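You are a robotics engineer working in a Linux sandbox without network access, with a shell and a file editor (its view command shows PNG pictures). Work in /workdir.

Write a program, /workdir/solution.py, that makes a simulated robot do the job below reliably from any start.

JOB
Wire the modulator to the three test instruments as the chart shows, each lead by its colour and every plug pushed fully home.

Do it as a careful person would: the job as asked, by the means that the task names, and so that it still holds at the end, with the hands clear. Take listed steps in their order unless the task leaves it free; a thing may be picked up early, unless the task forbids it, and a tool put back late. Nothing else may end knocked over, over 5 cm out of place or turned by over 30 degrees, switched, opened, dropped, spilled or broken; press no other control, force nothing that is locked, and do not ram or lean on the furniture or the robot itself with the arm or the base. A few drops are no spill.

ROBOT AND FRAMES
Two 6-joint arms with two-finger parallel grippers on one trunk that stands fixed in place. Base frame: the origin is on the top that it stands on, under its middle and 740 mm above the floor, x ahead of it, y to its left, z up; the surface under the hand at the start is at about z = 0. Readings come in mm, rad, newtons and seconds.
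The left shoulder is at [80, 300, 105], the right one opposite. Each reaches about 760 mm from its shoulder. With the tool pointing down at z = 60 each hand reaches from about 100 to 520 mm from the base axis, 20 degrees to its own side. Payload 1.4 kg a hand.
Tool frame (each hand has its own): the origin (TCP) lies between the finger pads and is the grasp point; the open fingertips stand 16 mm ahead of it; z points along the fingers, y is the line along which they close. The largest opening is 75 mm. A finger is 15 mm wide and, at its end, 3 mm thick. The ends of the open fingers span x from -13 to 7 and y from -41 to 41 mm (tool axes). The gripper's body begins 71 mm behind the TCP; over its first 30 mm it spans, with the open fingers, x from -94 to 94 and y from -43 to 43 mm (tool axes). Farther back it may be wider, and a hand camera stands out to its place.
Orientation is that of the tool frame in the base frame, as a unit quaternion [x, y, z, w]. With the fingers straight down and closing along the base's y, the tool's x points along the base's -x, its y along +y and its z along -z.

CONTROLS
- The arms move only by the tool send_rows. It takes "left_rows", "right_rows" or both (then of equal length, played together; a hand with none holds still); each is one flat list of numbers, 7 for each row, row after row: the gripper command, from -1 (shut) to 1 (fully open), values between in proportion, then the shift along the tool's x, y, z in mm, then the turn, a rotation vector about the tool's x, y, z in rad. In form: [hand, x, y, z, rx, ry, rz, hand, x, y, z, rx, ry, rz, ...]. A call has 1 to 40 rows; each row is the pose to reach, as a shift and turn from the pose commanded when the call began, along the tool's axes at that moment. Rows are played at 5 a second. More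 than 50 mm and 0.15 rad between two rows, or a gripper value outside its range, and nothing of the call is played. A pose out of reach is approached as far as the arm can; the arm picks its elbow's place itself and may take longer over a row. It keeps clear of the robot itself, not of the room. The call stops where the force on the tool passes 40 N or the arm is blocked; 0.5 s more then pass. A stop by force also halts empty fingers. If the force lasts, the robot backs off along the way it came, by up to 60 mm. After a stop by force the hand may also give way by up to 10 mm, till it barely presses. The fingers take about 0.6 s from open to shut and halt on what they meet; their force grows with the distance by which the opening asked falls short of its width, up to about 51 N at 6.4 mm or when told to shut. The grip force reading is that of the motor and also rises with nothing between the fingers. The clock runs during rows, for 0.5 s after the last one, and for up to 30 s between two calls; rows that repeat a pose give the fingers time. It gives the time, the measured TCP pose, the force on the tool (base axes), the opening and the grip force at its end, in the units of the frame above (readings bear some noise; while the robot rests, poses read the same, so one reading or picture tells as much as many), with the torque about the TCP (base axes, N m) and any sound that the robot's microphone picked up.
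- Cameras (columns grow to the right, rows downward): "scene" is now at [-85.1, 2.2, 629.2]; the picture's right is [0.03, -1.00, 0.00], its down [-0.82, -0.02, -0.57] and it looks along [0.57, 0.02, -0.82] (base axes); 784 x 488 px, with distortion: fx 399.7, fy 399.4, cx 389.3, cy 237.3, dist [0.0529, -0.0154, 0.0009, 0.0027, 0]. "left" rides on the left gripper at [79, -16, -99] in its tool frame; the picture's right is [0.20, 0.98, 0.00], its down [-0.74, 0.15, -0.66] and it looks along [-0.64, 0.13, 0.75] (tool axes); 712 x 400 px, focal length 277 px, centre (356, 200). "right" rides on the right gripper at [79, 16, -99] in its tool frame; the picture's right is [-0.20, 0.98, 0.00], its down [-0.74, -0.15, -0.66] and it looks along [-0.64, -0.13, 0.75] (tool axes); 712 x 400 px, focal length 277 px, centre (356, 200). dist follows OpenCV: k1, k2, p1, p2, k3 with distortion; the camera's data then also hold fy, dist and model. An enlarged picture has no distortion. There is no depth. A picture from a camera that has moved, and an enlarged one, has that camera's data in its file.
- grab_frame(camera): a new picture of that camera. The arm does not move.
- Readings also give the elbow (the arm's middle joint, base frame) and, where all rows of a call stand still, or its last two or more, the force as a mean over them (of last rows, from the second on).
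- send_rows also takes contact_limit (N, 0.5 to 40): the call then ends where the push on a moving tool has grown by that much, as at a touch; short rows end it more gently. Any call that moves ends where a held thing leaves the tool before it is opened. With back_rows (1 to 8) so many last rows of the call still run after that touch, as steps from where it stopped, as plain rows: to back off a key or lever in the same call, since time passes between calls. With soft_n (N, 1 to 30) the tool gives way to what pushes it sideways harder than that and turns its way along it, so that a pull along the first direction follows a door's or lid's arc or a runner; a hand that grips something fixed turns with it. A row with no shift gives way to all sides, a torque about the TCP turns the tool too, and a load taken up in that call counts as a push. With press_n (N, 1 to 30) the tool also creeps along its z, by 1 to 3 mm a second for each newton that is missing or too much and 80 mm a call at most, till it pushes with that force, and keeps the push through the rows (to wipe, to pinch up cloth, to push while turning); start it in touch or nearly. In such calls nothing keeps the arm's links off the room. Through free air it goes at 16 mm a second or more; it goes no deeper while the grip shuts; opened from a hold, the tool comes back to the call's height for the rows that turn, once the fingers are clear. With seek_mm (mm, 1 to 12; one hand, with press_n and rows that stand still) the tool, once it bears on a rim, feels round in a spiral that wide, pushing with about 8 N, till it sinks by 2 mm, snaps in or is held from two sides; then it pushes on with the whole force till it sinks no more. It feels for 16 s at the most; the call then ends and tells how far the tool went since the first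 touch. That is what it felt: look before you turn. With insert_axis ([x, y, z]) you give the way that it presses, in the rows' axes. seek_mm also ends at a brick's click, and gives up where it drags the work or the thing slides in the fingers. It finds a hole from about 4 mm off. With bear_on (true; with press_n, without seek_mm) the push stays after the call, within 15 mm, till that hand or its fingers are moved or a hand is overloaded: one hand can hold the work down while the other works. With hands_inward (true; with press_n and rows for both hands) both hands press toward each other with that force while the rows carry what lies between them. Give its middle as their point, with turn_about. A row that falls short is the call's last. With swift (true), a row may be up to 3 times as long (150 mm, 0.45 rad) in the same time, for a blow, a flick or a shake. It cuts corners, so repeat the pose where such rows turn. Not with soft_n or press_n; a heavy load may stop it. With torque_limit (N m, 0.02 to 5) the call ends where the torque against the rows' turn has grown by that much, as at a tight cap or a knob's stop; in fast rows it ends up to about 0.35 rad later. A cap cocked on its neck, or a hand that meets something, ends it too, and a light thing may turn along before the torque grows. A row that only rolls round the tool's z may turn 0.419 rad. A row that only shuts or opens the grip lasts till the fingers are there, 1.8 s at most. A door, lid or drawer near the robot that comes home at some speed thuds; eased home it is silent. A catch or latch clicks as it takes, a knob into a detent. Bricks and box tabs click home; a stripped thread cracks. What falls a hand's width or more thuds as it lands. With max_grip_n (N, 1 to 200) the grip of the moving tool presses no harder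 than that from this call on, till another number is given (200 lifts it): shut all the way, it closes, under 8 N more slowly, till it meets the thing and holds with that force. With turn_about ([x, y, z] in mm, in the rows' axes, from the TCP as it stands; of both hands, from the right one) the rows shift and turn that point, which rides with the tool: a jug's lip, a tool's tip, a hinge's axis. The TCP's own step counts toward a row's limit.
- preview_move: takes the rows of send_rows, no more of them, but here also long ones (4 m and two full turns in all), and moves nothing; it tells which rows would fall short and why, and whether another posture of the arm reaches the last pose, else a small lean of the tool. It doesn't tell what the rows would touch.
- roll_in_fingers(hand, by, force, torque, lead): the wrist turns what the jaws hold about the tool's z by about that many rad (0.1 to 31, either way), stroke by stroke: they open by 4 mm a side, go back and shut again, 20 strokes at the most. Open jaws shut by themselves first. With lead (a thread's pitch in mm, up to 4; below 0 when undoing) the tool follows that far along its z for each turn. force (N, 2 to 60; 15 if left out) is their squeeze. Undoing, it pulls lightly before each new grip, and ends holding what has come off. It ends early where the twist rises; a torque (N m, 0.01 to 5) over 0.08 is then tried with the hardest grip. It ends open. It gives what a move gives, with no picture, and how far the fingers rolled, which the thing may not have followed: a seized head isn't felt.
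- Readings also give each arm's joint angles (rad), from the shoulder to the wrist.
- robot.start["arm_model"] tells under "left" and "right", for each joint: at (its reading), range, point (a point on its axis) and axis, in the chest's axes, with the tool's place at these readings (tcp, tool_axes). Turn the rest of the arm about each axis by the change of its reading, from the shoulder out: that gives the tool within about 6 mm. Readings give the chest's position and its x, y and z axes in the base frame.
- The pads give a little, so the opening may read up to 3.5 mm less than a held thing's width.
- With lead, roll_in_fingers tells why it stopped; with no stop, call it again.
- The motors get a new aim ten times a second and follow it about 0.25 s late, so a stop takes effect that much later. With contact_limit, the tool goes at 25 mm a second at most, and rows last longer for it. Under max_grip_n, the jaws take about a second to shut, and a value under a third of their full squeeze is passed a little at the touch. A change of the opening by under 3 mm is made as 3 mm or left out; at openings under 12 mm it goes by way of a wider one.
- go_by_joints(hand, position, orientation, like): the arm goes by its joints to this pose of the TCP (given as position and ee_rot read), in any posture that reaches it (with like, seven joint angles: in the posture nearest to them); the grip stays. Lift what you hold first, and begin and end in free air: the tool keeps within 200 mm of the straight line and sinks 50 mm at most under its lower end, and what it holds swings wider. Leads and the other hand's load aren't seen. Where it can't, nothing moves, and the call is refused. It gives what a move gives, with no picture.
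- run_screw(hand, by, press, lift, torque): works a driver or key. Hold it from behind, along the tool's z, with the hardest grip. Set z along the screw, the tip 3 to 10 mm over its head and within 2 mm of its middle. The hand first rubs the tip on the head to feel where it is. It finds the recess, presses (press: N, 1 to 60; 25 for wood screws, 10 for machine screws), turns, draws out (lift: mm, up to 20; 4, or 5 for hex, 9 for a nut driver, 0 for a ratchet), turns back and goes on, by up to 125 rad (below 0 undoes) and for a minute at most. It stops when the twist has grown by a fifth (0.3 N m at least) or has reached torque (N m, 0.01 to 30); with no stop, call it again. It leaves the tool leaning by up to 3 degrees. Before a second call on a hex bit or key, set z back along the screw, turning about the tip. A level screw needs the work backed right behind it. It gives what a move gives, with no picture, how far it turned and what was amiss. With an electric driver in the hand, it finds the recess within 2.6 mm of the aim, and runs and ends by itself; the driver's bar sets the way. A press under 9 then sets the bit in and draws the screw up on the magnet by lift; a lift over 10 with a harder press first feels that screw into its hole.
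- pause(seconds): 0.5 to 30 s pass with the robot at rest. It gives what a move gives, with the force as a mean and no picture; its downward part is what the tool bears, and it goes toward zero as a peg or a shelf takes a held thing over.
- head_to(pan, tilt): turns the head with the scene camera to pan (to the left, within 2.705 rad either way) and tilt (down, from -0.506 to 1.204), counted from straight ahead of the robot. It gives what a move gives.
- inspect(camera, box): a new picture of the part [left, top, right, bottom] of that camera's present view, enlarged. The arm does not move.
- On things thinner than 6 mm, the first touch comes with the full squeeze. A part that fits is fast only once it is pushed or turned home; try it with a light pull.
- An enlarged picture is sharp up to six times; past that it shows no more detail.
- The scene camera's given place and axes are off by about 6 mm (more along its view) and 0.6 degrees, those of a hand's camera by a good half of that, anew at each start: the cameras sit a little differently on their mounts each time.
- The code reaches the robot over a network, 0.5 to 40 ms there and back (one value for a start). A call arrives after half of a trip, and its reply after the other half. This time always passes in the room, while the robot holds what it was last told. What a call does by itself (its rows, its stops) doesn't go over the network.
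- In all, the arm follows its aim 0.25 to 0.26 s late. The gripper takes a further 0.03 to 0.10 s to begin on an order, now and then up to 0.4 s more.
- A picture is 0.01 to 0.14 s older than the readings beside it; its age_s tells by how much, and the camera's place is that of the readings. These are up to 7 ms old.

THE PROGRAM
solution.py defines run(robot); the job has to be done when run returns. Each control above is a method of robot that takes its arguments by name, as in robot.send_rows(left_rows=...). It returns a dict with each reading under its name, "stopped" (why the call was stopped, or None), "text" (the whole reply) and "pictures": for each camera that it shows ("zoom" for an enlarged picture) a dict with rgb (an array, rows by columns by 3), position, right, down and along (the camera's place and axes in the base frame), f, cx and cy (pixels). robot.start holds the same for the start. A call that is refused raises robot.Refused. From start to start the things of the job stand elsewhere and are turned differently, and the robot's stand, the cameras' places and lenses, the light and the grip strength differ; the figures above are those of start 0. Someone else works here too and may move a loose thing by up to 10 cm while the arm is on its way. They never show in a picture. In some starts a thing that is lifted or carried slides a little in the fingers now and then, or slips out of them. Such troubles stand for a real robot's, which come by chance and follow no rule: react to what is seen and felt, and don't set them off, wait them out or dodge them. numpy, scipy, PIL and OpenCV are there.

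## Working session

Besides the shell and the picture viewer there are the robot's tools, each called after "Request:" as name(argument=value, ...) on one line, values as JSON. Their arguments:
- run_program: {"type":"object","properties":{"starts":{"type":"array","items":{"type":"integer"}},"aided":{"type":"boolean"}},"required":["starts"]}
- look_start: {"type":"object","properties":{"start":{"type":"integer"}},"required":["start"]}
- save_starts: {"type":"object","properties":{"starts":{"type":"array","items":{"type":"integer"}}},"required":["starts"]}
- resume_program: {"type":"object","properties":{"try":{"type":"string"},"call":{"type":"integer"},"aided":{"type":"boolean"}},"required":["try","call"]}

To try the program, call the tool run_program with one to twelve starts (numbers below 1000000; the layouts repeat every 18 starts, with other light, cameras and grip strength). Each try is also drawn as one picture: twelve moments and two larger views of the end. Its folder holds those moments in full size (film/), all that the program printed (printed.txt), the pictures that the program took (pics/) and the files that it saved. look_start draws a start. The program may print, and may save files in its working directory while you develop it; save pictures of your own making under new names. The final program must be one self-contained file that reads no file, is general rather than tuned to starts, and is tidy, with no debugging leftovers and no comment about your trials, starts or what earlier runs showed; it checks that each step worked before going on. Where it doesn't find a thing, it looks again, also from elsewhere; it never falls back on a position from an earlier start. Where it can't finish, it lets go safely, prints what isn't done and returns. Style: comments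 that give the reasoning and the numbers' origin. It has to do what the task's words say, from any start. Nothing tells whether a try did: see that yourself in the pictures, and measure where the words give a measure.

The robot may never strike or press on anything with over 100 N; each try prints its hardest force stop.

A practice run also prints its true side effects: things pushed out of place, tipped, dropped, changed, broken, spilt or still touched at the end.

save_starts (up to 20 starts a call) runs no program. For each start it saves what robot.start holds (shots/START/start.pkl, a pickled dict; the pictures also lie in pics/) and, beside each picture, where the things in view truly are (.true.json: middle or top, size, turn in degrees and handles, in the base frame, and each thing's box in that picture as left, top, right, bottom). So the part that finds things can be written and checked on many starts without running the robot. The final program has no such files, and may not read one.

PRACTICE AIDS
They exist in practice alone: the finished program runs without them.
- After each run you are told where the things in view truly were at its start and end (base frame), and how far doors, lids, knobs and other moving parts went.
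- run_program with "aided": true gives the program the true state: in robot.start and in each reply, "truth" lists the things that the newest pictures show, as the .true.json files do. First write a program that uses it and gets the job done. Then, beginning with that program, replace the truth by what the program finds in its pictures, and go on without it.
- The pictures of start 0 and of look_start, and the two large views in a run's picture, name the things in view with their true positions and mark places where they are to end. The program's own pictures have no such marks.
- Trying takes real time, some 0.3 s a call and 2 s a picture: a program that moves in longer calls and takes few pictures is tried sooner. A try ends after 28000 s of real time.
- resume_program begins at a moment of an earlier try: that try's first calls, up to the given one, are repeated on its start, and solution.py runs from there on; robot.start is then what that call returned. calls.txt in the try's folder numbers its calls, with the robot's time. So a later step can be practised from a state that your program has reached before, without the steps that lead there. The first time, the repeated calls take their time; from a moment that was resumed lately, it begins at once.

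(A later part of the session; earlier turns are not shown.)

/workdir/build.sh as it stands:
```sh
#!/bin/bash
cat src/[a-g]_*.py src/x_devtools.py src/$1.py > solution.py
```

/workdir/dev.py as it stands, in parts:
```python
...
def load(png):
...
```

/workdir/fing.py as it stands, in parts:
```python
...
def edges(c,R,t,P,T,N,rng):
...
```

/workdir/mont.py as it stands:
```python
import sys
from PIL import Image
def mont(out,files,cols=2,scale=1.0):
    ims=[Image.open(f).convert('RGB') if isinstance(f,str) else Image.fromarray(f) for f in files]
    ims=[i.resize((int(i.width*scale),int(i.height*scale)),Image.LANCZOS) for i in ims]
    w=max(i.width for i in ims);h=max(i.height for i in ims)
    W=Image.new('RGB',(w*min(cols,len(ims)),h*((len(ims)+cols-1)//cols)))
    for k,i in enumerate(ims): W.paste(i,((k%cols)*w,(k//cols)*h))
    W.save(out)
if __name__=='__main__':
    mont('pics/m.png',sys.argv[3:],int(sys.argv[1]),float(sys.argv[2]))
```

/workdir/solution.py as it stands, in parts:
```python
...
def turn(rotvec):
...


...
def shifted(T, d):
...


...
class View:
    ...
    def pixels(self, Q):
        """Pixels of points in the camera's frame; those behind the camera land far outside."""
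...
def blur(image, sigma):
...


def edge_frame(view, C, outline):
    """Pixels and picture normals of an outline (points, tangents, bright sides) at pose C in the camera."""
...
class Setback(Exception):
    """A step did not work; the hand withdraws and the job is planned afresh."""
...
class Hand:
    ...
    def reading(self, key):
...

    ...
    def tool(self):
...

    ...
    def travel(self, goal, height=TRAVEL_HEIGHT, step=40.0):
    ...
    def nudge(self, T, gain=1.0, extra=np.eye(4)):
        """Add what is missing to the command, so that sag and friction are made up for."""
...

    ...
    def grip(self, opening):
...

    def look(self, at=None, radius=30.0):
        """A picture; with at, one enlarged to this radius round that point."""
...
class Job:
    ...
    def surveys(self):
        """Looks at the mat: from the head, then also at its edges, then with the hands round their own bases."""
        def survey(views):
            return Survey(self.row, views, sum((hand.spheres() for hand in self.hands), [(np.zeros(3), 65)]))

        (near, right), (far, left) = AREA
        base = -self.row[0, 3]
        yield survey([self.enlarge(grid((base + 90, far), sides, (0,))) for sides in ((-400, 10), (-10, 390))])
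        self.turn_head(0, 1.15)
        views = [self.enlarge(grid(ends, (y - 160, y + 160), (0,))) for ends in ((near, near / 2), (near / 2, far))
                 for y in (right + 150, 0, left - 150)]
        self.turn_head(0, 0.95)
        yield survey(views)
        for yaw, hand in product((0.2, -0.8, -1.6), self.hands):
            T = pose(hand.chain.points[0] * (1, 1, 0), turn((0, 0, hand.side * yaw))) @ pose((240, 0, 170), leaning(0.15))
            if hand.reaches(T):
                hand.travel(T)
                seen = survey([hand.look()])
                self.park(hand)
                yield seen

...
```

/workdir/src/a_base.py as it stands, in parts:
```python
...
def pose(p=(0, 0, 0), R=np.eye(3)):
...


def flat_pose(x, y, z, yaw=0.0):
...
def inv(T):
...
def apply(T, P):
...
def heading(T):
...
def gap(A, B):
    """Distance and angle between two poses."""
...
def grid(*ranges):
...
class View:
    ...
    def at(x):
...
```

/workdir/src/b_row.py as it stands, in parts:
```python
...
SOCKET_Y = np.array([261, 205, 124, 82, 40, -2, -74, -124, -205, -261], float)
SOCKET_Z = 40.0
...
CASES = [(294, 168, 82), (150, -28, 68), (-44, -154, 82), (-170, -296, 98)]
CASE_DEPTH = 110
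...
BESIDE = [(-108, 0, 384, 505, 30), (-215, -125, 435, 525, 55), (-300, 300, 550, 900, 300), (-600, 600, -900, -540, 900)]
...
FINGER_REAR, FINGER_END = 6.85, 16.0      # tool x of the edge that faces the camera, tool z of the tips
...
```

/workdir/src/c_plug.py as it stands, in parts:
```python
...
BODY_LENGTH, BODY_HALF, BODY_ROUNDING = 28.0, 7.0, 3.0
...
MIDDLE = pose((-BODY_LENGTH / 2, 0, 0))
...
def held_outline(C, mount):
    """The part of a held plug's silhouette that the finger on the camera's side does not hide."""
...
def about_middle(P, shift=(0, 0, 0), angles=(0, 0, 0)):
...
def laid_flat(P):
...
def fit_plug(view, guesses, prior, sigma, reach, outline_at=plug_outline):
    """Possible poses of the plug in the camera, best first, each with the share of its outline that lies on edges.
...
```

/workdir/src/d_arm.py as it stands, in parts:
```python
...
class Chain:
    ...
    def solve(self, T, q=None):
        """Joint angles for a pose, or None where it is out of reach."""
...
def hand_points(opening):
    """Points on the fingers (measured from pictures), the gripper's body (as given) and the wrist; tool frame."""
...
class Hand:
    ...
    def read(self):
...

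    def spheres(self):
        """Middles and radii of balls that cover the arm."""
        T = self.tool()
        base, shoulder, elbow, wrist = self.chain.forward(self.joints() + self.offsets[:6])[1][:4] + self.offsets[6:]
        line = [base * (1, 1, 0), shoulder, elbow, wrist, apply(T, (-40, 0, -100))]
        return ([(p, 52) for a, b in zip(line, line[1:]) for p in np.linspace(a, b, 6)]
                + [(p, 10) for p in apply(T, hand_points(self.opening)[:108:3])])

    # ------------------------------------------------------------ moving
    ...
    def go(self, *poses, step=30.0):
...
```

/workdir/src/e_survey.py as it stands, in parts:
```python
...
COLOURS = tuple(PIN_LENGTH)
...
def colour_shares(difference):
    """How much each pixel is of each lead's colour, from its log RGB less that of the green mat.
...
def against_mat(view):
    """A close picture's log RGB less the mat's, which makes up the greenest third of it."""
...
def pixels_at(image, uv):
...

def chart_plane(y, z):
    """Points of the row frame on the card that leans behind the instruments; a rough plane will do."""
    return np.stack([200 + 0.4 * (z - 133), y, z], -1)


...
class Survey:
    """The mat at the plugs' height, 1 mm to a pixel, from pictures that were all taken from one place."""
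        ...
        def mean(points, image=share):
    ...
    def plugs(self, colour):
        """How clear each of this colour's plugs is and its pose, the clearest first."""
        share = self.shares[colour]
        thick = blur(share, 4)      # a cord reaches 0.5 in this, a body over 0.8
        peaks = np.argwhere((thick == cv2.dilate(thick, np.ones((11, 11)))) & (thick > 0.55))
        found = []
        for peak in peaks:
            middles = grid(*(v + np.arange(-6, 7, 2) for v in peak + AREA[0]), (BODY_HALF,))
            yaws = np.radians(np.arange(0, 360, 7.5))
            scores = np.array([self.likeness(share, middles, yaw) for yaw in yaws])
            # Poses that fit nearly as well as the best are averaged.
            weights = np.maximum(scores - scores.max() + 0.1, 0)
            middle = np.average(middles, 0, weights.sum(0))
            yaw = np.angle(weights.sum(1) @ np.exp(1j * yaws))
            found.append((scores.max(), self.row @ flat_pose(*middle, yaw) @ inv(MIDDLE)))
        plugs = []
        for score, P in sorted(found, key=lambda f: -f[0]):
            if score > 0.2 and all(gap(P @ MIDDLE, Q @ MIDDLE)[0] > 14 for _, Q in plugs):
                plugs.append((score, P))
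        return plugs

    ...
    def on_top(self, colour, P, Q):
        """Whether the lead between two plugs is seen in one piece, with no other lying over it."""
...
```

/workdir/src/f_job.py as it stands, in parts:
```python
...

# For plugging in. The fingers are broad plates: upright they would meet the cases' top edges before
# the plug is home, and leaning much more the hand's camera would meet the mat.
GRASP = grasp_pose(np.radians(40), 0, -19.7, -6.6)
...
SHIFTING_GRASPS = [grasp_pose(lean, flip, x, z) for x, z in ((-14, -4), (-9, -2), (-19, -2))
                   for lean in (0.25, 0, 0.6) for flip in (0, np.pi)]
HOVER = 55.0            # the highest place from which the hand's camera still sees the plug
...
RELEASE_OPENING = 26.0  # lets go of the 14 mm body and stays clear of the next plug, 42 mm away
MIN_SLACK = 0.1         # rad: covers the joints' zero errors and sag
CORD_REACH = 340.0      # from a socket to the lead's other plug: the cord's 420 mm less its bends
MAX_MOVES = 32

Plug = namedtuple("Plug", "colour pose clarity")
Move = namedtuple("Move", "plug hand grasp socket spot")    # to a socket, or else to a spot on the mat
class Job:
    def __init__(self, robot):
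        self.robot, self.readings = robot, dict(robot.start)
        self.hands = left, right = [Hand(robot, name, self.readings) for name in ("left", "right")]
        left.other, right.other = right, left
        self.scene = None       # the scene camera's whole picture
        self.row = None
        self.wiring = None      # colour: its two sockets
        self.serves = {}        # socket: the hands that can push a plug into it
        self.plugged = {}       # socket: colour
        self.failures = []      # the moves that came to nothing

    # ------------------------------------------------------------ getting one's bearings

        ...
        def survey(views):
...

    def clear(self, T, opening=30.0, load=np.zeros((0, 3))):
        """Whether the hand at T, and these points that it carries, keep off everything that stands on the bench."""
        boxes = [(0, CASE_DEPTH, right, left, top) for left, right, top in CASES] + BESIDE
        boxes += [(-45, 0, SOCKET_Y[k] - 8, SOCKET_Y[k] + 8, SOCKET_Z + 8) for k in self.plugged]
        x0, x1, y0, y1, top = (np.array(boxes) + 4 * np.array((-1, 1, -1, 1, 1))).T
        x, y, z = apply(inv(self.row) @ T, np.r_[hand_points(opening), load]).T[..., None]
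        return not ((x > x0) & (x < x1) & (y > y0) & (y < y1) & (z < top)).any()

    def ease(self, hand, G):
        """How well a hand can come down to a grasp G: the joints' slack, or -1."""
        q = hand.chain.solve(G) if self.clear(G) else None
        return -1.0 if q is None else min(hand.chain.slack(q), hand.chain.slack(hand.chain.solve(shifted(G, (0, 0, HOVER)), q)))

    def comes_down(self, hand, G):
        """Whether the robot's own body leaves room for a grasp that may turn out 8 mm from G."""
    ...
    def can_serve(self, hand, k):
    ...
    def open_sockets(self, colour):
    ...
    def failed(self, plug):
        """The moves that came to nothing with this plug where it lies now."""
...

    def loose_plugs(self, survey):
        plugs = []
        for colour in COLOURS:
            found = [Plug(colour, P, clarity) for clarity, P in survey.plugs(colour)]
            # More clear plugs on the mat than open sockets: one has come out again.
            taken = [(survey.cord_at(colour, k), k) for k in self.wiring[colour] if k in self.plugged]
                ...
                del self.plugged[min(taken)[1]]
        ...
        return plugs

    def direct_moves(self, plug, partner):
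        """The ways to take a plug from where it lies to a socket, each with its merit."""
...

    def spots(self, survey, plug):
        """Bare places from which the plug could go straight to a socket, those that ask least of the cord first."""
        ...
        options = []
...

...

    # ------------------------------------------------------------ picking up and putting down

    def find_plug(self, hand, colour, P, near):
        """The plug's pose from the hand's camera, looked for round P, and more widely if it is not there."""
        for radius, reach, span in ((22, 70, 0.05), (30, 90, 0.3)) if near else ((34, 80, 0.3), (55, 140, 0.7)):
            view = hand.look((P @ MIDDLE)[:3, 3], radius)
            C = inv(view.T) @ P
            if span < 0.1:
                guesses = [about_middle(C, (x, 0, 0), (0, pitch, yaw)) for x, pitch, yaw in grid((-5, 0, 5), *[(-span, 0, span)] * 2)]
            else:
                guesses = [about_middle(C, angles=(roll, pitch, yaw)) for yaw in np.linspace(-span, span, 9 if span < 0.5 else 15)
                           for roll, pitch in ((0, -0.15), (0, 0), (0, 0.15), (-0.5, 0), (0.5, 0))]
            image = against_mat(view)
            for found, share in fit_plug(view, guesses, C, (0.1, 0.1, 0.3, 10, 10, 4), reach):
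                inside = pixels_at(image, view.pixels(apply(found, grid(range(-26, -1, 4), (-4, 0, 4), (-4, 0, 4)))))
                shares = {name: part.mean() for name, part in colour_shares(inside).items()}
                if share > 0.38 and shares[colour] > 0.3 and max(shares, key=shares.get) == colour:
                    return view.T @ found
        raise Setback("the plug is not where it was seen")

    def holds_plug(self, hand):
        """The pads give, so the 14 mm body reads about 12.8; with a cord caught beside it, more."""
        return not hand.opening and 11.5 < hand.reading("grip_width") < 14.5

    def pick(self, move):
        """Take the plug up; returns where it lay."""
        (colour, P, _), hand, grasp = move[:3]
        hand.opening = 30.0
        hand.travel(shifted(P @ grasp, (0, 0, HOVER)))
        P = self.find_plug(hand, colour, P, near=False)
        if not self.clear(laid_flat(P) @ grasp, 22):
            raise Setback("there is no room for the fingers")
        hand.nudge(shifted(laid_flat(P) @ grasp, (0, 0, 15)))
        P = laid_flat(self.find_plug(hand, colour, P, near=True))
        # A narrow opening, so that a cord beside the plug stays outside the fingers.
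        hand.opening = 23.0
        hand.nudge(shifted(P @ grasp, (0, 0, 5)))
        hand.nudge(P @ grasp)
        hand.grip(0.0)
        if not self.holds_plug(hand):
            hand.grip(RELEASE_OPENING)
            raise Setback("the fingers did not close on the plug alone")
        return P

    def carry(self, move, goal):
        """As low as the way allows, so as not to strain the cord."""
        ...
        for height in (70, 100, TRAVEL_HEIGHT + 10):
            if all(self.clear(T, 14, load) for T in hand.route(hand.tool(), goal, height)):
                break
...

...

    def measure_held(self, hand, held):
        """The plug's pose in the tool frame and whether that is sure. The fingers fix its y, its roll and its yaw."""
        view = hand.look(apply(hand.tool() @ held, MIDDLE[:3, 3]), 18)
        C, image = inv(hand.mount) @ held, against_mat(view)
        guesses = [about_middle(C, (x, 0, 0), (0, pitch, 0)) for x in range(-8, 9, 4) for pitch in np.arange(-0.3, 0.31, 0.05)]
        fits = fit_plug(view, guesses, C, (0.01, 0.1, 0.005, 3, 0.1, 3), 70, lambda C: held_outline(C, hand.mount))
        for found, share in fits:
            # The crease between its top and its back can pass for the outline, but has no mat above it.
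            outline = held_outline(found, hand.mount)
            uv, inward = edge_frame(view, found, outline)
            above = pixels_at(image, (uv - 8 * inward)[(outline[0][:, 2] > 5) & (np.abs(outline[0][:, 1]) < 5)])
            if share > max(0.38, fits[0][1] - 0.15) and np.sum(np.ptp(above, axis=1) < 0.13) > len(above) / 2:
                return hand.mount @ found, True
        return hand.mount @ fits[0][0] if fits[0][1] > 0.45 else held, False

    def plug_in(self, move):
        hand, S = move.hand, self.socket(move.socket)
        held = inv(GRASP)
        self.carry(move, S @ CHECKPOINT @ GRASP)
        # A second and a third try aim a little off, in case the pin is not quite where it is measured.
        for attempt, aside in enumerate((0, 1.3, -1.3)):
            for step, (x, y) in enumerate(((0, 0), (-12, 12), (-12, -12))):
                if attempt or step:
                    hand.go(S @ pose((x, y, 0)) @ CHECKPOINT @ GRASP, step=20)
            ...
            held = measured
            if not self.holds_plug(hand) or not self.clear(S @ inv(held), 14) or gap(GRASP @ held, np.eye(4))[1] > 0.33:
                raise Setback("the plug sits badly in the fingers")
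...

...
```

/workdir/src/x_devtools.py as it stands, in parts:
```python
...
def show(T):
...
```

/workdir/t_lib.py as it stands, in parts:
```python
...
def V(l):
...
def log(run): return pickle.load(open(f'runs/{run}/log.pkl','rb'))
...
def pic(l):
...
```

```bash
cd /workdir; python - <<'EOF'
import re
def sub(f,a,b):
    s=open(f).read(); assert s.count(a)==1,(f,a,s.count(a)); open(f,'w').write(s.replace(a,b))
f='src/f_job.py'
sub(f,'''    def clear(self, T, opening=30.0, load=np.zeros((0, 3))):
        """Whether the hand at T, and these points that it carries, keep off everything that stands on the bench."""
        boxes = [(0, CASE_DEPTH, right, left, top) for left, right, top in CASES] + BESIDE
        boxes += [(-45, 0, SOCKET_Y[k] - 8, SOCKET_Y[k] + 8, SOCKET_Z + 8) for k in self.plugged]
        x0, x1, y0, y1, top = (np.array(boxes) + 4 * np.array((-1, 1, -1, 1, 1))).T
        x, y, z = apply(inv(self.row) @ T, np.r_[hand_points(opening), load]).T[..., None]
        return not ((x > x0) & (x < x1) & (y > y0) & (y < y1) & (z < top)).any()
''','''    def clearance(self, T, opening=30.0, load=np.zeros((0, 3)), boxes=None):
        """How far the hand at T, and these points that it carries, keep off what stands on the bench."""
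        if boxes is None:
            boxes = [(0, CASE_DEPTH, right, left, top) for left, right, top in CASES] + BESIDE + [plug_box(k) for k in self.plugged]
        x0, x1, y0, y1, top = np.array(boxes).T
        x, y, z = apply(inv(self.row) @ T, np.r_[hand_points(opening), load]).T[..., None]
        return np.max([x0 - x, x - x1, y0 - y, y - y1, z - top], 0).min()
''')
sub(f,"hand.chain.solve(G) if self.clear(G) else None","hand.chain.solve(G) if self.clearance(G) > MIN_CLEARANCE else None")
sub(f,"if not self.clear(laid_flat(P) @ grasp, 22):","if self.clearance(laid_flat(P) @ grasp, 23) < 1:")
sub(f,"if all(self.clear(T, 14, load) for T","if all(self.clearance(T, 14, load) > MIN_CLEARANCE for T")
sub(f,"""not self.clear(S @ inv(held), 14) or gap""","""self.clearance(S @ inv(held), 14) < 1 or gap""")
sub(f,'''CORD_REACH = 340.0      # from a socket to the lead's other plug: the cord's 420 mm less its bends
''','''MIN_CLEARANCE = 4.0     # what the head's pictures may be off by, against the instruments
CORD_REACH = 350.0      # from the back of one plug to the other: the cord's 420 mm less its bends
''')
sub(f,'''# For plugging in. The fingers''','''def plug_box(k):
    """What a plug in socket k takes up, with its stiff sleeve: near, far, right, left, height."""
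    return -45, 0, SOCKET_Y[k] - 8, SOCKET_Y[k] + 8, SOCKET_Z + 8


# For plugging in. The fingers''')
sub(f,'''        self.failures = []      # the moves that came to nothing
''','''        self.failures = []      # the moves that came to nothing
        self.seen_close = []    # the plugs' poses as the hands' cameras found them
''')
sub(f,'''            found = [Plug(colour, P, clarity) for clarity, P in survey.plugs(colour)]
''','''            found = [Plug(colour, self.refined(P), clarity) for clarity, P in survey.plugs(colour)]
''')
sub(f,'''    def loose_plugs(self, survey):
''','''    def refined(self, P):
        """A plug that has been seen from close by, and still lies there, is known better from that."""
        return next((Q for Q in self.seen_close[::-1] if gap(P @ MIDDLE, Q @ MIDDLE)[0] < 10 and gap(P, Q)[1] < 0.15), P)

    def loose_plugs(self, survey):
''')
s=open(f).read()
a=s.index('    def spots(self'); b=s.index('    # ------------------------------------------------------------ picking up')
s=s[:a]+'''    def spots(self, survey, plug, partner):
        """Bare places from which the plug could go straight to a socket, those that ask least of the cord first."""
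        def flat(T):
            T = inv(self.row) @ T
            return complex(*T[:2, 3]), np.exp(1j * heading(T))

        sockets = self.open_sockets(plug.colour)
        x, y, yaw = grid(range(-290, -60, 20), range(-275, 276, 25), np.radians(range(-162, 163, 18))).T
        places, ways, (place, way) = x + 1j * y, np.exp(1j * yaw), flat(plug.pose @ MIDDLE)
        # The cord is springy: a plug stays where it is laid only if it is swung round the lead's other end.
        fixed = [complex(-45, SOCKET_Y[k]) for k in self.wiring[plug.colour] if k in self.plugged]
        anchor = fixed[0] if fixed else flat(partner.pose)[0] if partner else place - CORD_REACH * way
        chords, chord = places - anchor, place - anchor
        points = places[:, None] + ways[:, None] * (-16, 0, 19)
        room = survey.at(survey.room, np.stack([points.real, points.imag, np.full(points.shape, BODY_HALF)], -1)).min(1)
        costs = (np.abs(places - place) / 130 + 1.5 * np.abs(np.angle(ways * chord / (way * chords + 1e-9)))
                 + np.maximum(0, abs(chord) - np.abs(chords)) / 100 + np.maximum(0, 28 - room) / 5)
        allowed = (np.abs(places - place) > 35) & (x + self.row[0, 3] > 150)
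        if fixed:
            allowed &= np.abs(chords) < max(CORD_REACH, abs(chord))
        for i in np.flatnonzero(allowed)[np.argsort(costs[allowed])][:600]:
            spot = self.row @ flat_pose(x[i], y[i], BODY_HALF, yaw[i]) @ inv(MIDDLE)
            # The cord may still turn the plug a little when it is let go.
            hands = [hand for hand in self.hands if any(hand in self.serves[k] for k in sockets) and all(
                self.ease(hand, about_middle(spot, angles=(0, 0, turned)) @ GRASP) > 2 * MIN_SLACK for turned in (0, -0.3, 0.3))]
            if any(self.comes_down(hand, spot @ GRASP) for hand in hands):
                yield spot

    def shifting_move(self, survey, plug, partner):
        """A way to lay a plug where it can be taken for plugging in, or None."""
        def merit(hand, grasp):
            again = sum(move.hand is hand and np.allclose(move.grasp[:3, 3], grasp[:3, 3], atol=3) for move in self.failed(plug))
            crowding = survey.crowding(plug.colour, plug.pose, apply(grasp, (0, 0, FINGER_END))[0])
            G = plug.pose @ grasp
            return min(self.ease(hand, G), 0.3) + min(self.clearance(G), 12) / 40 - 0.2 * again - crowding

        ways = [(hand, grasp) for grasp in SHIFTING_GRASPS for hand in self.hands if self.ease(hand, plug.pose @ grasp) > MIN_SLACK / 2]
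        ways = [way for way in sorted(ways, key=lambda way: -round(merit(*way), 1)) if self.comes_down(way[0], plug.pose @ way[1])]
        for spot in islice(self.spots(survey, plug, partner), 25 if ways else 0):
            for hand, grasp in ways:
                if self.ease(hand, spot @ grasp) > MIN_SLACK:
                    # The wrist must not take the long way round, which would wind the cord on the fingers.
                    route = hand.route(plug.pose @ grasp, spot @ grasp, 0)
                    swing = np.ptp(np.unwrap([heading(T @ inv(grasp)) for T in route]))
                    if swing < 3.3 and self.comes_down(hand, spot @ grasp):
                        return Move(plug, hand, grasp, None, spot)
        return None

    def best_move(self, survey):
        plugs, options = self.loose_plugs(survey), []

        def blocks(k, moved):
            """Whether a plug in socket k would bar the way to one that lies near the fronts."""
            return any(self.clearance(plug.pose @ GRASP, boxes=[plug_box(k)]) < 10 for plug in plugs if plug is not moved)

        for plug in plugs:
            sockets = self.open_sockets(plug.colour)
            partner = next((other for other in plugs if other.colour == plug.colour and other is not plug), None)
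            # A lead is finished before the next is begun. One that lies on top goes first, or it would be hooked,
            # and so do plugs near the fronts, before loops of cord come to lie on them.
            merit = 2.0 * (len(sockets) == 1) + apply(inv(self.row), plug.pose[:3, 3])[0] / 400
            merit += 0.8 * bool(partner and survey.on_top(plug.colour, plug.pose, partner.pose))
            merit -= 3 * max(0, 0.7 - plug.clarity) + 0.7 * len(self.failed(plug))
            options.append((merit - 1.4, plug, partner, None))
            merit -= 10 * max(0, survey.crowding(plug.colour, plug.pose, apply(GRASP, (0, 0, FINGER_END))[0]) - 0.06)
            merit -= 1.2 * any(blocks(k, plug) for k in sockets)
            options += [(merit + more - 2.5 * blocks(move.socket, plug), plug, partner, move) for more, move in self.direct_moves(plug, partner)]
        for _, plug, partner, move in sorted(options, key=lambda option: -option[0]):
            # A plug is not shifted only because its socket has to wait.
            if move is None and not any(other is plug and direct and self.failed(plug) == [] and self.comes_down(direct.hand, plug.pose @ GRASP)
                                        and survey.crowding(plug.colour, plug.pose, apply(GRASP, (0, 0, FINGER_END))[0]) < 0.15
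                                        for _, other, _, direct in options):
                move = self.shifting_move(survey, plug, partner)
            elif move and not self.comes_down(move.hand, plug.pose @ GRASP):
                continue
            if move:
                return move
        return None

'''+s[b:]
open(f,'w').write(s)
EOF
cat > t_h.py <<'EOF'
import sys
exec(open('t_lib.py').read())
GRASPI=inv(GRASP)
for run in sys.argv[1:]:
  for l in log(run):
    if l['tag']!='held' or (l['share']>.5 and gap(l['C'],l['prior'])[0]<7): continue
    v=V(l);C=l['prior'];mount=l['mount']
    for rolls,zs,reach in (((0,),(0,),70),((0,.785),(-4,0,4),25)):
        guesses=[about_middle(C,(x,0,z),(roll,pitch,0)) for x,z,roll,pitch in grid(range(-8,9,4),zs,rolls,np.arange(-.3,.31,.075))]
        import time;t=time.time()
        fits=fit_plug(v,guesses,C,(0.5,0.1,0.005,3,0.1,3),reach,lambda C:held_outline(C,mount))
        print(run,l['n'],round(time.time()-t,1),[ (show(inv(C)@F),round(s,2)) for F,s in fits[:2]])
EOF
python t_h.py 020_start0 020_start3
```

```text
020_start0 257 0.3 [('[-0.5 -0.1 -4. ] [ 0.7 -0.2 -0.2]', np.float64(0.72)), ('[13.5 -0.1  3. ] [0.  3.9 0.1]', np.float64(0.65))]
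020_start0 257 0.6 [('[-0.5 -0.1 -4. ] [ 0.7 -0.2 -0.2]', np.float64(0.72)), ('[13.5 -0.1  3. ] [0.  3.9 0.1]', np.float64(0.64))]
020_start3 92 0.4 [('[ 7.4 -0.   8.3] [ 1.4 -5.5  0. ]', np.float64(0.37)), ('[-3.5 -0.  11. ] [  1.  -20.7  -0.1]', np.float64(0.3))]
020_start3 92 0.5 [('[-2.1  0.   0.1] [45.7  0.3  0.3]', np.float64(0.64)), ('[-2.1  0.   0.1] [45.7  0.3  0.3]', np.float64(0.64))]
020_start3 94 0.3 [('[-0.7 -0.  -5.2] [-2.4  5.6 -0.1]', np.float64(0.26)), ('[-0.7 -0.  -5.1] [-1.7  5.4 -0.2]', np.float64(0.21))]
020_start3 94 0.4 [('[-1.9  0.1  0.1] [45.7  0.2  0.3]', np.float64(0.65)), ('[-1.9  0.1  0.1] [45.7  0.2  0.3]', np.float64(0.65))]
020_start3 96 0.3 [('[-1.3 -0.   1.4] [-0.4  1.9 -0.1]', np.float64(0.31)), ('[-0.5  0.   1.4] [ 4.8  0.  -0. ]', np.float64(0.27))]
020_start3 96 0.4 [('[-2.1  0.1  0.1] [45.6  0.2  0.3]', np.float64(0.6)), ('[-2.   0.   0.1] [45.6  0.2  0.2]', np.float64(0.58))]
```

```bash
cd /workdir; cat > ed.py <<'EOF'
def sub(f,a,b):
    s=open(f).read(); assert s.count(a)==1,(f,a,s.count(a)); open(f,'w').write(s.replace(a,b))
def cut(f,a,b,new):
    s=open(f).read(); assert s.count(a)==1,(f,a,s.count(a)); i=s.index(a); j=s.index(b,i+1); open(f,'w').write(s[:i]+new+s[j:])
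J='src/f_job.py'
EOF
python - <<'EOF'
from ed import *
cut(J,'    def best_move(self','    # ------------------------------------------------------------ picking up','''    def best_move(self, survey):
        plugs, options = self.loose_plugs(survey), []
        # The loose plugs to which a plug in each open socket would bar the way.
        bars = {k: [plug for plug in plugs if self.clearance(plug.pose @ GRASP, boxes=[plug_box(k)]) < 10]
                for k in self.serves if k not in self.plugged}
        for plug in plugs:
            sockets = self.open_sockets(plug.colour)
            partner = next((other for other in plugs if other.colour == plug.colour and other is not plug), None)
            # A lead is finished before the next is begun. One that lies on top goes first, or it would be hooked,
            # and so do plugs near the fronts, before loops of cord come to lie on them.
            merit = 2.0 * (len(sockets) == 1) + apply(inv(self.row), plug.pose[:3, 3])[0] / 400
            merit += 0.8 * bool(partner and survey.on_top(plug.colour, plug.pose, partner.pose))
            merit -= 3 * max(0, 0.7 - plug.clarity) + 0.7 * len(self.failed(plug))
            crowded = 10 * max(0, survey.crowding(plug.colour, plug.pose, apply(GRASP, (0, 0, FINGER_END))[0]) - 0.06)
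            early = [k for k in sockets if any(other is not plug for other in bars[k])]
            direct = [(merit + more - crowded - 1.2 * bool(early) - 2.5 * (move.socket in early), plug, partner, move)
                      for more, move in self.direct_moves(plug, partner)]
            # A plug whose socket has to wait is shifted only if it is in the way itself.
            waits = bool(early and direct) and not any(other is plug for barred in bars.values() for other in barred)
            options += direct + [(merit - 1.4 - 3.7 * waits, plug, partner, None)]
        for _, plug, partner, move in sorted(options, key=lambda option: -option[0]):
            if move is None:
                move = self.shifting_move(survey, plug, partner)
            elif not self.comes_down(move.hand, plug.pose @ GRASP):
                continue
            if move:
                return move
        return None

''')
cut(J,'    def find_plug(self','    def carry(self','''    def find_plug(self, hand, colour, P, near):
        """The plug's pose from the hand's camera, looked for round P, and more widely if it is not there."""
        for radius, reach, span, enough in ((22, 70, 0.05, 0.55), (30, 90, 0.3, 0.38)) if near else ((34, 80, 0.3, 0.5), (55, 140, 0.7, 0.38)):
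            view = hand.look((P @ MIDDLE)[:3, 3], radius)
            C = inv(view.T) @ P
            if span < 0.1:
                guesses = [about_middle(C, (x, 0, 0), (0, pitch, yaw)) for x, pitch, yaw in grid((-5, 0, 5), *[(-span, 0, span)] * 2)]
            else:
                # A twisted cord may keep the body rolled on one of its edges.
                C = inv(view.T) @ laid_flat(P)
                guesses = [about_middle(C, angles=(roll, pitch, yaw)) for yaw in np.linspace(-span, span, 9 if span < 0.5 else 15)
                           for roll, pitch in ((0, -0.15), (0, 0), (0, 0.15), (-0.4, 0), (0.4, 0), (np.pi / 4, 0))]
            for found, share in fit_plug(view, guesses, C, (0.3, 0.1, 0.3, 10, 10, 4), reach):
                same = near and gap(found @ MIDDLE, C @ MIDDLE)[0] < 9
                if share > enough and (same or has_colour(view, found, colour)):
                    return view.T @ found
        raise Setback("the plug is not where it was seen")

    def holds_plug(self, hand):
        """The pads give, so the 14 mm body reads about 12.8, or 14.3 over its edges; with a cord caught beside it, more."""
        return not hand.opening and 11.5 < hand.reading("grip_width") < 15.5

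    def pick(self, move):
        """Take the plug up; returns where it lay."""
        (colour, P, _), hand, grasp = move[:3]
        hand.opening = 30.0
        hand.travel(shifted(P @ grasp, (0, 0, HOVER)))
        P = self.find_plug(hand, colour, P, near=False)
        if self.clearance(laid_flat(P) @ grasp, 23) < 1:
            self.seen_close.append(laid_flat(P))
            raise Setback("there is no room for the fingers")
        hand.nudge(shifted(laid_flat(P) @ grasp, (0, 0, 15)))
        P = laid_flat(self.find_plug(hand, colour, P, near=True))
        # A narrow opening, so that a cord beside the plug stays outside the fingers.
        hand.opening = 23.0
        hand.nudge(shifted(P @ grasp, (0, 0, 5)))
        hand.nudge(P @ grasp)
        hand.grip(0.0)
        if not self.holds_plug(hand):
            hand.grip(RELEASE_OPENING)
            raise Setback("the fingers did not close on the plug alone")
        return P

''')
cut(J,'    def measure_held(self','    def plug_in(self','''    def measure_held(self, hand, held):
        """The plug's pose in the tool frame and whether that is sure. The fingers fix its y and its yaw."""
        def unrolled(found):
            """The pin is round, so only where it points counts."""
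            D = GRASP @ hand.mount @ found
            return inv(GRASP) @ pose(D[:3, 3], turn((0, -np.arcsin(D[2, 0]), 0)))

        view = hand.look(apply(hand.tool() @ held, MIDDLE[:3, 3]), 18)
        C, image = inv(hand.mount) @ held, against_mat(view)
        guesses = [about_middle(C, (x, 0, z), (roll, pitch, 0))
                   for x, z, roll, pitch in grid(range(-8, 9, 4), (-4, 0, 4), (0, np.pi / 4), np.linspace(-0.3, 0.3, 9))]
        fits = fit_plug(view, guesses, C, (0.5, 0.1, 0.005, 3, 0.1, 3), 35, lambda C: held_outline(C, hand.mount))
        for found, share in fits:
            # The crease between its top and its back can pass for the outline, but has no mat above it.
            outline = held_outline(found, hand.mount)
            uv, inward = edge_frame(view, found, outline)
            top = apply(inv(C) @ found, outline[0]) - (inv(C) @ found)[:3, 3]
            above = pixels_at(image, (uv - 8 * inward)[(top[:, 2] > 5) & (np.abs(top[:, 1]) < 5)])
            if share > max(0.38, fits[0][1] - 0.15) and np.sum(np.ptp(above, axis=1) < 0.13) > len(above) / 2:
                return unrolled(found), True
        return next((unrolled(found) for found, share in fits if share > 0.45 and gap(found, C)[0] < 7), held), False

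''')
sub('src/e_survey.py','''def chart_plane(''','''def has_colour(view, C, colour):
    """Whether a plug at pose C in a hand's camera is of this colour; it may lie in the hand's shadow."""
    inside = pixels_at(against_mat(view), view.pixels(apply(C, grid(range(-26, -1, 4), (-4, 0, 4), (-4, 0, 4)))))
    return max(colour_shares(inside + shade)[colour].mean() for shade in (0, 0.4)) > 0.35


def chart_plane(''')
EOF
./build.sh x_dev; python -c "exec(open('solution.py').read())"
cat > t_plan.py <<'EOF'
# offline planning test on a logged survey
import sys,time
exec(open('t_lib.py').read())
class Fake:
    class Refused(Exception): pass
    def __init__(s,start): s.start=start
    def preview_move(s,**k): return {'text':'ok'}
def job_at(run,n):
    i=int(run.split('start')[1])%18
    job=Job(Fake(pickle.load(open(f'shots/{i}/start.pkl','rb'))))
    T=[l for l in log(run) if l['tag']=='tile'];g=min({l['group'] for l in T},key=lambda g:abs(g-n));T=[l for l in T if l['group']==g]
    job.row=T[0]['row'];job.plugged=dict(T[0]['plugged']);job.wiring=dict(yellow=(0,3),white=(1,2),red=(4,7),black=(5,8))
    for k in sum(job.wiring.values(),()): job.serves[k]=[h for h in job.hands if job.can_serve(h,k)]
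    return job,Survey(job.row,[V(l) for l in T],T[0]['spheres'])
if __name__=='__main__':
  for a in sys.argv[1:]:
    run,ns=a.split(':')
    for n in ns.split(','):
        job,sv=job_at(run,int(n));t=time.time();m=job.best_move(sv)
        print(run,n,round(time.time()-t,1),m and (m.plug.colour,show(m.plug.pose@MIDDLE),m.hand.name,m.socket,m.spot is not None and (show(m.spot@MIDDLE),show(m.grasp))))
EOF
python t_plan.py 020_start3:43,81,124,245 020_start0:41,357,447
```

```text
020_start3 43 6.8 ('white', '[ 395.9 -215.3    7. ] [  0.   0. -62.]', 'right', None, ('[ 308.3 -228.5    7. ] [  0.    0.  -72.2]', '[-23.    0.   13.1] [180.   34.4 180. ]'))
020_start3 81 4.8 ('white', '[326.1 289.1   7. ] [ 0.   0.  52.3]', 'left', 1, False)
020_start3 124 5.2 ('black', '[237.4 167.6   7. ] [ 0.   0.  70.4]', 'right', 5, False)
020_start3 245 5.8 ('yellow', '[397.  103.5   7. ] [ 0.   0.  69.4]', 'right', None, ('[329.8 171.4   7. ] [ 0.   0.  71.8]', '[-18.    0.   15.1] [180.   34.4 180. ]'))
020_start0 41 0.7 ('red', '[367.5 313.    7. ] [ 0.   0.  66.8]', 'left', 4, False)
020_start0 357 0.1 ('white', '[ 168.8 -114.4    7. ] [   0.     0.  -128.2]', 'left', 2, False)
020_start0 447 0.2 ('white', '[156.4  41.    7. ] [   0.     0.  -151.7]', 'left', 2, False)
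```

```bash
cd /workdir; cat > t_p2.py <<'EOF'
import sys
a=sys.argv[1:];sys.argv=sys.argv[:1]
exec(open('t_plan.py').read())
job,sv=job_at(a[0],int(a[1]))
t=time.time();plugs=job.loose_plugs(sv);print(time.time()-t)
for p in plugs:
    partner=next((o for o in plugs if o.colour==p.colour and o is not p),None)
    print(p.colour,apply(inv(job.row),(p.pose@MIDDLE)[:3,3]),round(np.degrees(heading(p.pose))),'clear',round(job.clearance(p.pose@GRASP),1),'bars',[k for k in job.serves if job.clearance(p.pose@GRASP,boxes=[plug_box(k)])<10],'top',partner and sv.on_top(p.colour,p.pose,partner.pose),[(round(m,2),mv.hand.name,mv.socket) for m,mv in job.direct_moves(p,partner)])
print({c:len(sv.plugs(c)) for c in COLOURS})
mont('pics/m.png',[(np.dstack([sv.shares['red']+sv.shares['yellow']+sv.shares['white'],sv.shares['yellow']+sv.shares['white']+.3*sv.seen,sv.shares['black']+sv.shares['white']]).clip(0,1)*255).astype(np.uint8)[::-1,::-1]],1,1.3)
EOF
python t_p2.py 020_start3 43
```

```text
8.353944301605225
yellow [ -46.1 -280.5    7. ] -72 clear 13.5 bars [7, 8] top False [(np.float64(0.17), 'right', 3)]
yellow [-44.9 178.    7. ] 67 clear 14.3 bars [3, 2, 4] top False [(np.float64(-0.86), 'right', 3)]
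white [ -42.5 -136.5    7. ] -62 clear 12.3 bars [7] top True [(np.float64(-0.92), 'left', 1), (np.float64(-0.02), 'left', 2), (np.float64(0.17), 'right', 2)]
white [-119.   320.7    7. ] 79 clear 52.8 bars [] top True [(np.float64(-0.91), 'right', 2)]
red [-75.4 254.4   7. ] 78 clear 35.0 bars [0] top False [(np.float64(0.01), 'right', 4), (np.float64(-0.89), 'right', 7)]
red [ -52.8 -192.     7. ] -48 clear 16.7 bars [] top False [(np.float64(-0.72), 'right', 4), (np.float64(0.18), 'right', 7)]
black [-202.3  245.8    7. ] 71 clear 114.4 bars [] top True [(np.float64(0.06), 'right', 5), (np.float64(-0.84), 'right', 8)]
black [-187.3 -213.7    7. ] -66 clear 143.9 bars [] top True [(np.float64(-0.92), 'left', 5), (np.float64(-0.69), 'right', 5), (np.float64(0.21), 'right', 8)]
{'yellow': 2, 'white': 2, 'red': 2, 'black': 4}
```

View /workdir/pics/m.png

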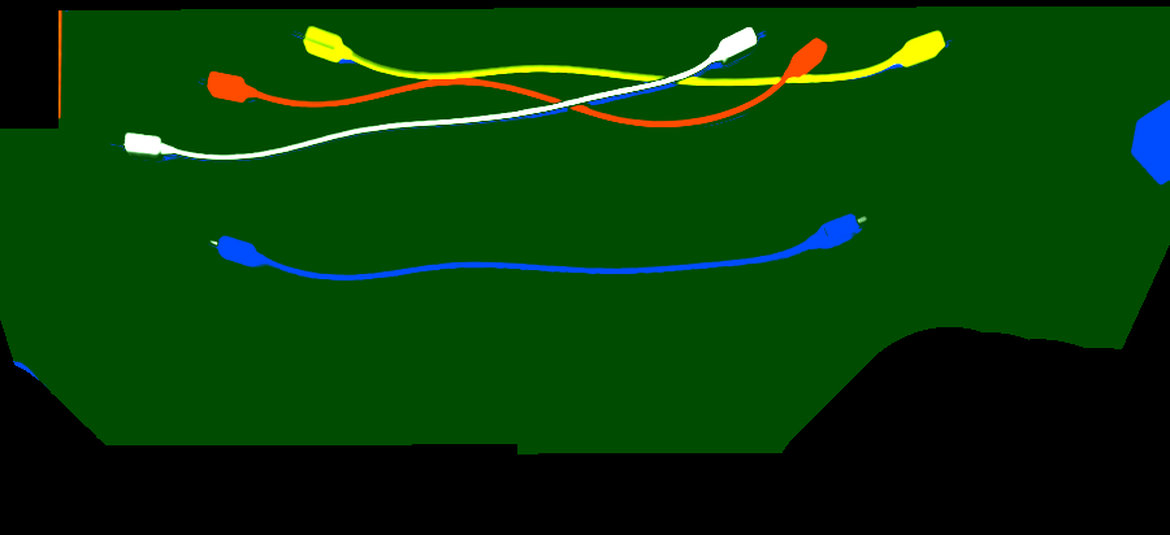

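```bash
cd /workdir; python - <<'EOF'
exec(open('t_lib.py').read())
L=log('020_start3')
ims=[pic(l) for l in L if l['tag']=='tile' and l['group'] in (43,269)]
mont('pics/m.png',ims,2,.7)
EOF
```

```text
(no output)
```

View /workdir/pics/m.png

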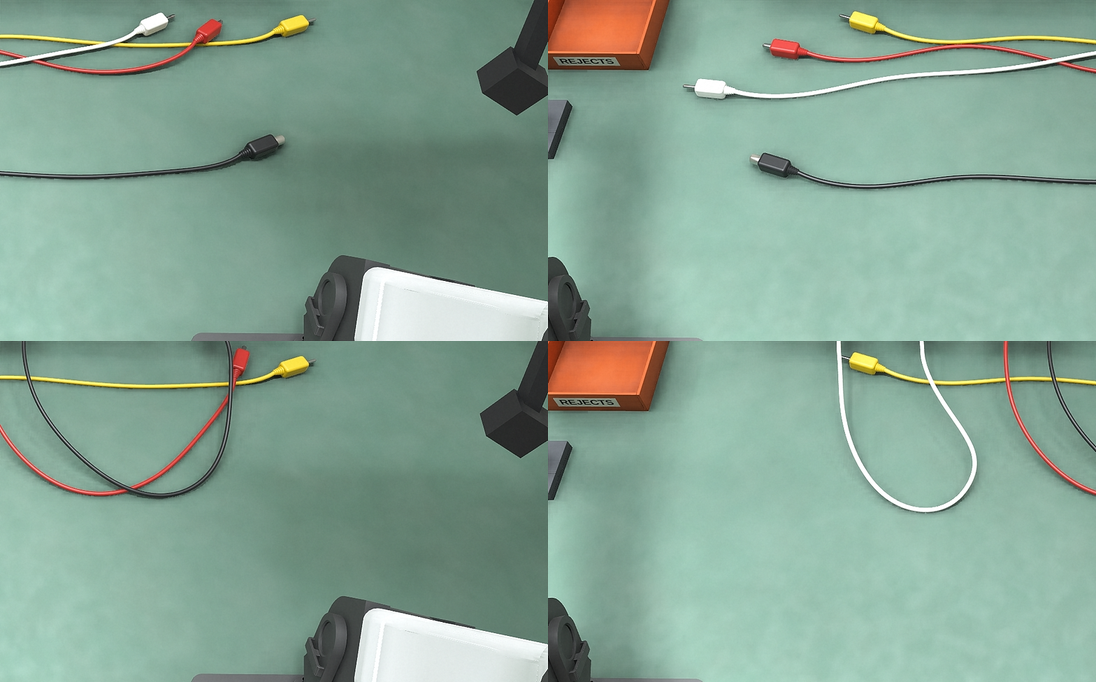

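```bash
cd /workdir; python - <<'EOF'
from ed import *
sub('src/d_arm.py','''                + [(p, 10) for p in apply(T, hand_points(self.opening)[:108:3])])''','''                + [(p, 10) for p in apply(T, hand_points(self.opening)[:108:3])]
                + [(p, 36) for p in apply(T, np.linspace((0, 0, -110), self.mount[:3, 3] + (10, 0, -10), 4))] * camera)''')
sub('src/d_arm.py','''    def spheres(self):
        """Middles and radii of balls that cover the arm."""''','''    def spheres(self, camera):
        """Middles and radii of balls that cover the arm, with or without its camera."""''')
sub(J,'''        def survey(views):
            return Survey(self.row, views, sum((hand.spheres() for hand in self.hands), [(np.zeros(3), 65)]))
''','''        def survey(views, looking=None):
            return Survey(self.row, views, sum((hand.spheres(hand is not looking) for hand in self.hands), [(np.zeros(3), 65)]))
''')
sub(J,"seen = survey([hand.look()])","seen = survey([hand.look()], hand)")
sub('src/e_survey.py',"""        thick = blur(share, 4)      # a cord reaches 0.5 in this, a body over 0.8
        peaks = np.argwhere((thick == cv2.dilate(thick, np.ones((11, 11)))) & (thick > 0.55))
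""","""        thick = blur(share, 4)      # a cord reaches 0.5 in this, a body over 0.8, and only larger things 0.99
        peaks = np.argwhere((thick == cv2.dilate(thick, np.ones((11, 11)))) & (thick > 0.55) & (blur(share, 9) < 0.95))
""")
sub('src/e_survey.py',"a body over 0.8, and only larger things 0.99","a body over 0.8; larger things stay full in a wider blur")
EOF
./build.sh x_dev; python -c "exec(open('solution.py').read())"; time python t_p2.py 020_start3 43 | head -3
```

```text
0.6863710880279541
yellow [ -46.1 -280.5    7. ] -72 clear 13.5 bars [7, 8] top False [(np.float64(0.17), 'right', 3)]
yellow [-44.9 178.    7. ] 67 clear 14.3 bars [3, 2, 4] top False [(np.float64(-0.86), 'right', 3)]
real	0m3.145s
user	0m3.167s
sys	0m0.192s
```

Request:
run_program(starts=[3,9,12,4])

```text
start 3: the program ran to its end; ended at 558 s after 561 calls; force stops 0; side effects: none; picture: runs/021_start3/film.png
truly, at the start (base frame, mm): yellow lead middle [386.0, -128.0, 3.0]; yellow plug middle [406.0, 106.0, 7.0], turned -20.0 degrees; yellow plug middle [404.0, -363.0, 7.0], turned -160.0 degrees; white lead middle [348.0, 10.0, 4.0]; white plug middle [325.0, 244.0, 7.0], turned -6.0 degrees; white plug middle [405.0, -219.0, 7.0], turned -152.0 degrees; red lead middle [364.0, -53.0, 4.0]; red plug middle [372.0, 178.0, 7.0], turned -11.0 degrees; red plug middle [394.0, -271.0, 9.0], turned -138.0 degrees; black lead middle [234.0, -63.0, 3.0]; black plug middle [244.0, 169.0, 7.0], turned -18.0 degrees; black plug middle [261.0, -294.0, 7.0], turned -158.0 degrees; reject tray middle [395.0, 365.0, 14.0], turned -90.0 degrees; new capacitor middle [280.0, 400.0, 29.0], turned -90.0 degrees; capacitor holder middle [280.0, 400.0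, 6.0], turned -90.0 degrees; slotted guard middle [328.0, 550.0, 95.0], turned -90.0 degrees
truly, at the end (base frame, mm): yellow lead middle [321.0, 96.0, 21.0]; yellow plug middle [438.0, 3.0, 40.0], turned -90.0 degrees; yellow plug middle [438.0, 182.0, 40.0], turned -90.0 degrees; white lead middle [334.0, 39.0, 21.0]; white plug middle [438.0, 126.0, 40.0], turned 161.0 degrees; white plug middle [438.0, 45.0, 40.0], turned -90.0 degrees; red lead middle [339.0, -83.0, 18.0]; red plug middle [436.0, -39.0, 40.0], turned -90.0 degrees; red plug middle [436.0, -203.0, 40.0], turned -90.0 degrees; black lead middle [335.0, -149.0, 18.0]; black plug middle [436.0, -81.0, 40.0], turned -90.0 degrees; black plug middle [436.0, -284.0, 40.0], turned -90.0 degrees; red thumb nut middle [328.0, 492.0, 110.0], turned -90.0 degrees; new capacitor middle [280.0, 400.0, 29.0], turned -90.0 degrees; spacer sleeve middle [328.0, 492.0, 85.0], turned -90.0 degrees; capacitor holder middle [280.0, 400.0, 6.0], turned -90.0 degrees
8 1

start 9: the program ran to its end; ended at 609 s after 811 calls; force stops 0; side effects: none; picture: runs/021_start9/film.png
truly, at the start (base frame, mm): yellow lead middle [261.0, -61.0, 3.0]; yellow plug middle [304.0, 167.0, 7.0], turned -32.0 degrees; yellow plug middle [281.0, -295.0, 7.0], turned -160.0 degrees; white lead middle [99.0, 85.0, 4.0]; white plug middle [154.0, 313.0, 7.0], turned -26.0 degrees; white plug middle [95.0, -146.0, 7.0], turned -158.0 degrees; red lead middle [254.0, 65.0, 4.0]; red plug middle [294.0, 293.0, 7.0], turned -22.0 degrees; red plug middle [242.0, -162.0, 7.0], turned -159.0 degrees; black lead middle [117.0, -3.0, 3.0]; black plug middle [-19.0, 138.0, 10.0], turned -77.0 degrees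; black plug middle [174.0, -225.0, 8.0], turned -72.0 degrees; reject tray middle [295.0, 465.0, 14.0], turned -90.0 degrees; wiring chart middle [550.0, -52.0, 133.0], turned -89.0 degrees; new capacitor middle [180.0, 500.0, 29.0], turned -90.0 degrees; capacitor holder middle [180.0, 500.0, 6.0], turned -90.0 degrees
truly, at the end (base frame, mm): yellow lead middle [259.0, 143.0, 19.0]; yellow plug middle [338.0, 282.0, 40.0], turned -90.0 degrees; yellow plug middle [338.0, 103.0, 40.0], turned -90.0 degrees; white lead middle [147.0, 189.0, 11.0]; white plug middle [156.0, 319.0, 7.0], turned -71.0 degrees; white plug middle [338.0, 145.0, 40.0], turned -90.0 degrees; red lead middle [258.0, 19.0, 22.0]; red plug middle [336.0, 61.0, 40.0], turned -89.0 degrees; red plug middle [336.0, -103.0, 39.0], turned 5.0 degrees; black lead middle [130.0, 88.0, 12.0]; black plug middle [-54.0, 156.0, 8.0], turned -58.0 degrees; black plug middle [336.0, 19.0, 40.0], turned -153.0 degrees; new capacitor middle [180.0, 500.0, 29.0], turned -90.0 degrees; reject tray middle [295.0, 465.0, 14.0], turned -90.0 degrees; red thumb nut middle [228.0, 592.0, 110.0], turned -90.0 degrees; spacer sleeve middle [228.0, 592.0, 85.0], turned -90.0 degrees
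6 5

start 12: the program ran to its end; ended at 402 s after 447 calls; force stops 0; side effects: none; picture: runs/021_start12/film.png
truly, at the start (base frame, mm): yellow lead middle [263.0, -165.0, 3.0]; yellow plug middle [301.0, 67.0, 7.0], turned -25.0 degrees; yellow plug middle [262.0, -400.0, 7.0], turned -165.0 degrees; white lead middle [142.0, -189.0, 3.0]; white plug middle [112.0, 44.0, 7.0], turned -8.0 degrees; red lead middle [208.0, -2.0, 3.0]; red plug middle [178.0, 229.0, 7.0], turned -7.0 degrees; red plug middle [285.0, -221.0, 7.0], turned -142.0 degrees; black lead middle [133.0, -36.0, 3.0]; black plug middle [126.0, 196.0, 7.0], turned -14.0 degrees; black plug middle [177.0, -264.0, 7.0], turned -154.0 degrees; reject tray middle [295.0, 365.0, 14.0], turned -90.0 degrees; wiring chart middle [545.0, -94.0, 133.0], turned -90.0 degrees; red thumb nut middle [228.0, 492.0, 110.0], turned -90.0 degrees; spacer sleeve middle [228.0, 492.0, 85.0], turned -90.0 degrees; charger leaflet middle [534.0, 550.0, 133.0], turned -90.0 degrees
truly, at the end (base frame, mm): yellow lead middle [218.0, 101.0, 22.0]; yellow plug middle [338.0, 3.0, 40.0], turned -90.0 degrees; yellow plug middle [338.0, 182.0, 40.0], turned -90.0 degrees; white lead middle [217.0, 64.0, 19.0]; white plug middle [338.0, 126.0, 40.0], turned -90.0 degrees; white plug middle [338.0, 45.0, 40.0], turned -90.0 degrees; red lead middle [217.0, -122.0, 18.0]; red plug middle [336.0, -39.0, 40.0], turned -90.0 degrees; red plug middle [336.0, -203.0, 40.0], turned -90.0 degrees; black lead middle [158.0, 19.0, 11.0]; black plug middle [128.0, 214.0, 7.0], turned -29.0 degrees; black plug middle [336.0, -81.0, 40.0], turned -90.0 degrees; red thumb nut middle [228.0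, 492.0, 110.0], turned -90.0 degrees; spacer sleeve middle [228.0, 492.0, 85.0], turned -90.0 degrees; new capacitor middle [180.0, 400.0, 29.0], turned -90.0 degrees; reject tray middle [295.0, 365.0, 14.0], turned -90.0 degrees
7 0

start 4: the program ran to its end; ended at 626 s after 598 calls; force stops 0; side effects: none; picture: runs/021_start4/film.png
truly, at the start (base frame, mm): yellow lead middle [341.0, 17.0, 3.0]; yellow plug middle [362.0, 251.0, 7.0], turned -21.0 degrees; yellow plug middle [355.0, -217.0, 7.0], turned -161.0 degrees; white lead middle [131.0, 73.0, 3.0]; white plug middle [182.0, 303.0, 7.0], turned -28.0 degrees; white plug middle [118.0, -161.0, 7.0], turned -168.0 degrees; red lead middle [336.0, -119.0, 5.0]; red plug middle [383.0, 109.0, 8.0], turned -107.0 degrees; red plug middle [346.0, -351.0, 7.0], turned -127.0 degrees; black lead middle [238.0, 11.0, 3.0]; black plug middle [286.0, 238.0, 7.0], turned -27.0 degrees; black plug middle [225.0, -222.0, 7.0], turned -168.0 degrees; reject tray middle [345.0, 415.0, 14.0], turned -90.0 degrees; red thumb nut middle [278.0, 542.0, 110.0], turned -90.0 degrees; spacer sleeve middle [278.0, 542.0, 85.0], turned -90.0 degrees; slotted guard middle [278.0, 600.0, 95.0], turned -90.0 degrees
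truly, at the end (base frame, mm): yellow lead middle [306.0, 98.0, 18.0]; yellow plug middle [388.0, 232.0, 40.0], turned -90.0 degrees; yellow plug middle [388.0, 53.0, 40.0], turned -90.0 degrees; white lead middle [264.0, 121.0, 19.0]; white plug middle [388.0, 176.0, 40.0], turned -90.0 degrees; white plug middle [388.0, 95.0, 40.0], turned -90.0 degrees; red lead middle [278.0, 32.0, 15.0]; red plug middle [378.0, 167.0, 7.0], turned -60.0 degrees; red plug middle [386.0, 11.0, 39.0], turned 168.0 degrees; black lead middle [275.0, -117.0, 19.0]; black plug middle [386.0, -31.0, 40.0], turned -90.0 degrees; black plug middle [385.0, -234.0, 40.0], turned -90.0 degrees; red thumb nut middle [278.0, 542.0, 110.0], turned -90.0 degrees; new capacitor middle [230.0, 450.0, 29.0], turned -90.0 degrees; spacer sleeve middle [278.0, 542.0, 85.0], turned -90.0 degrees; capacitor holder middle [230.0, 450.0, 6.0], turned -90.0 degrees
6 5
```

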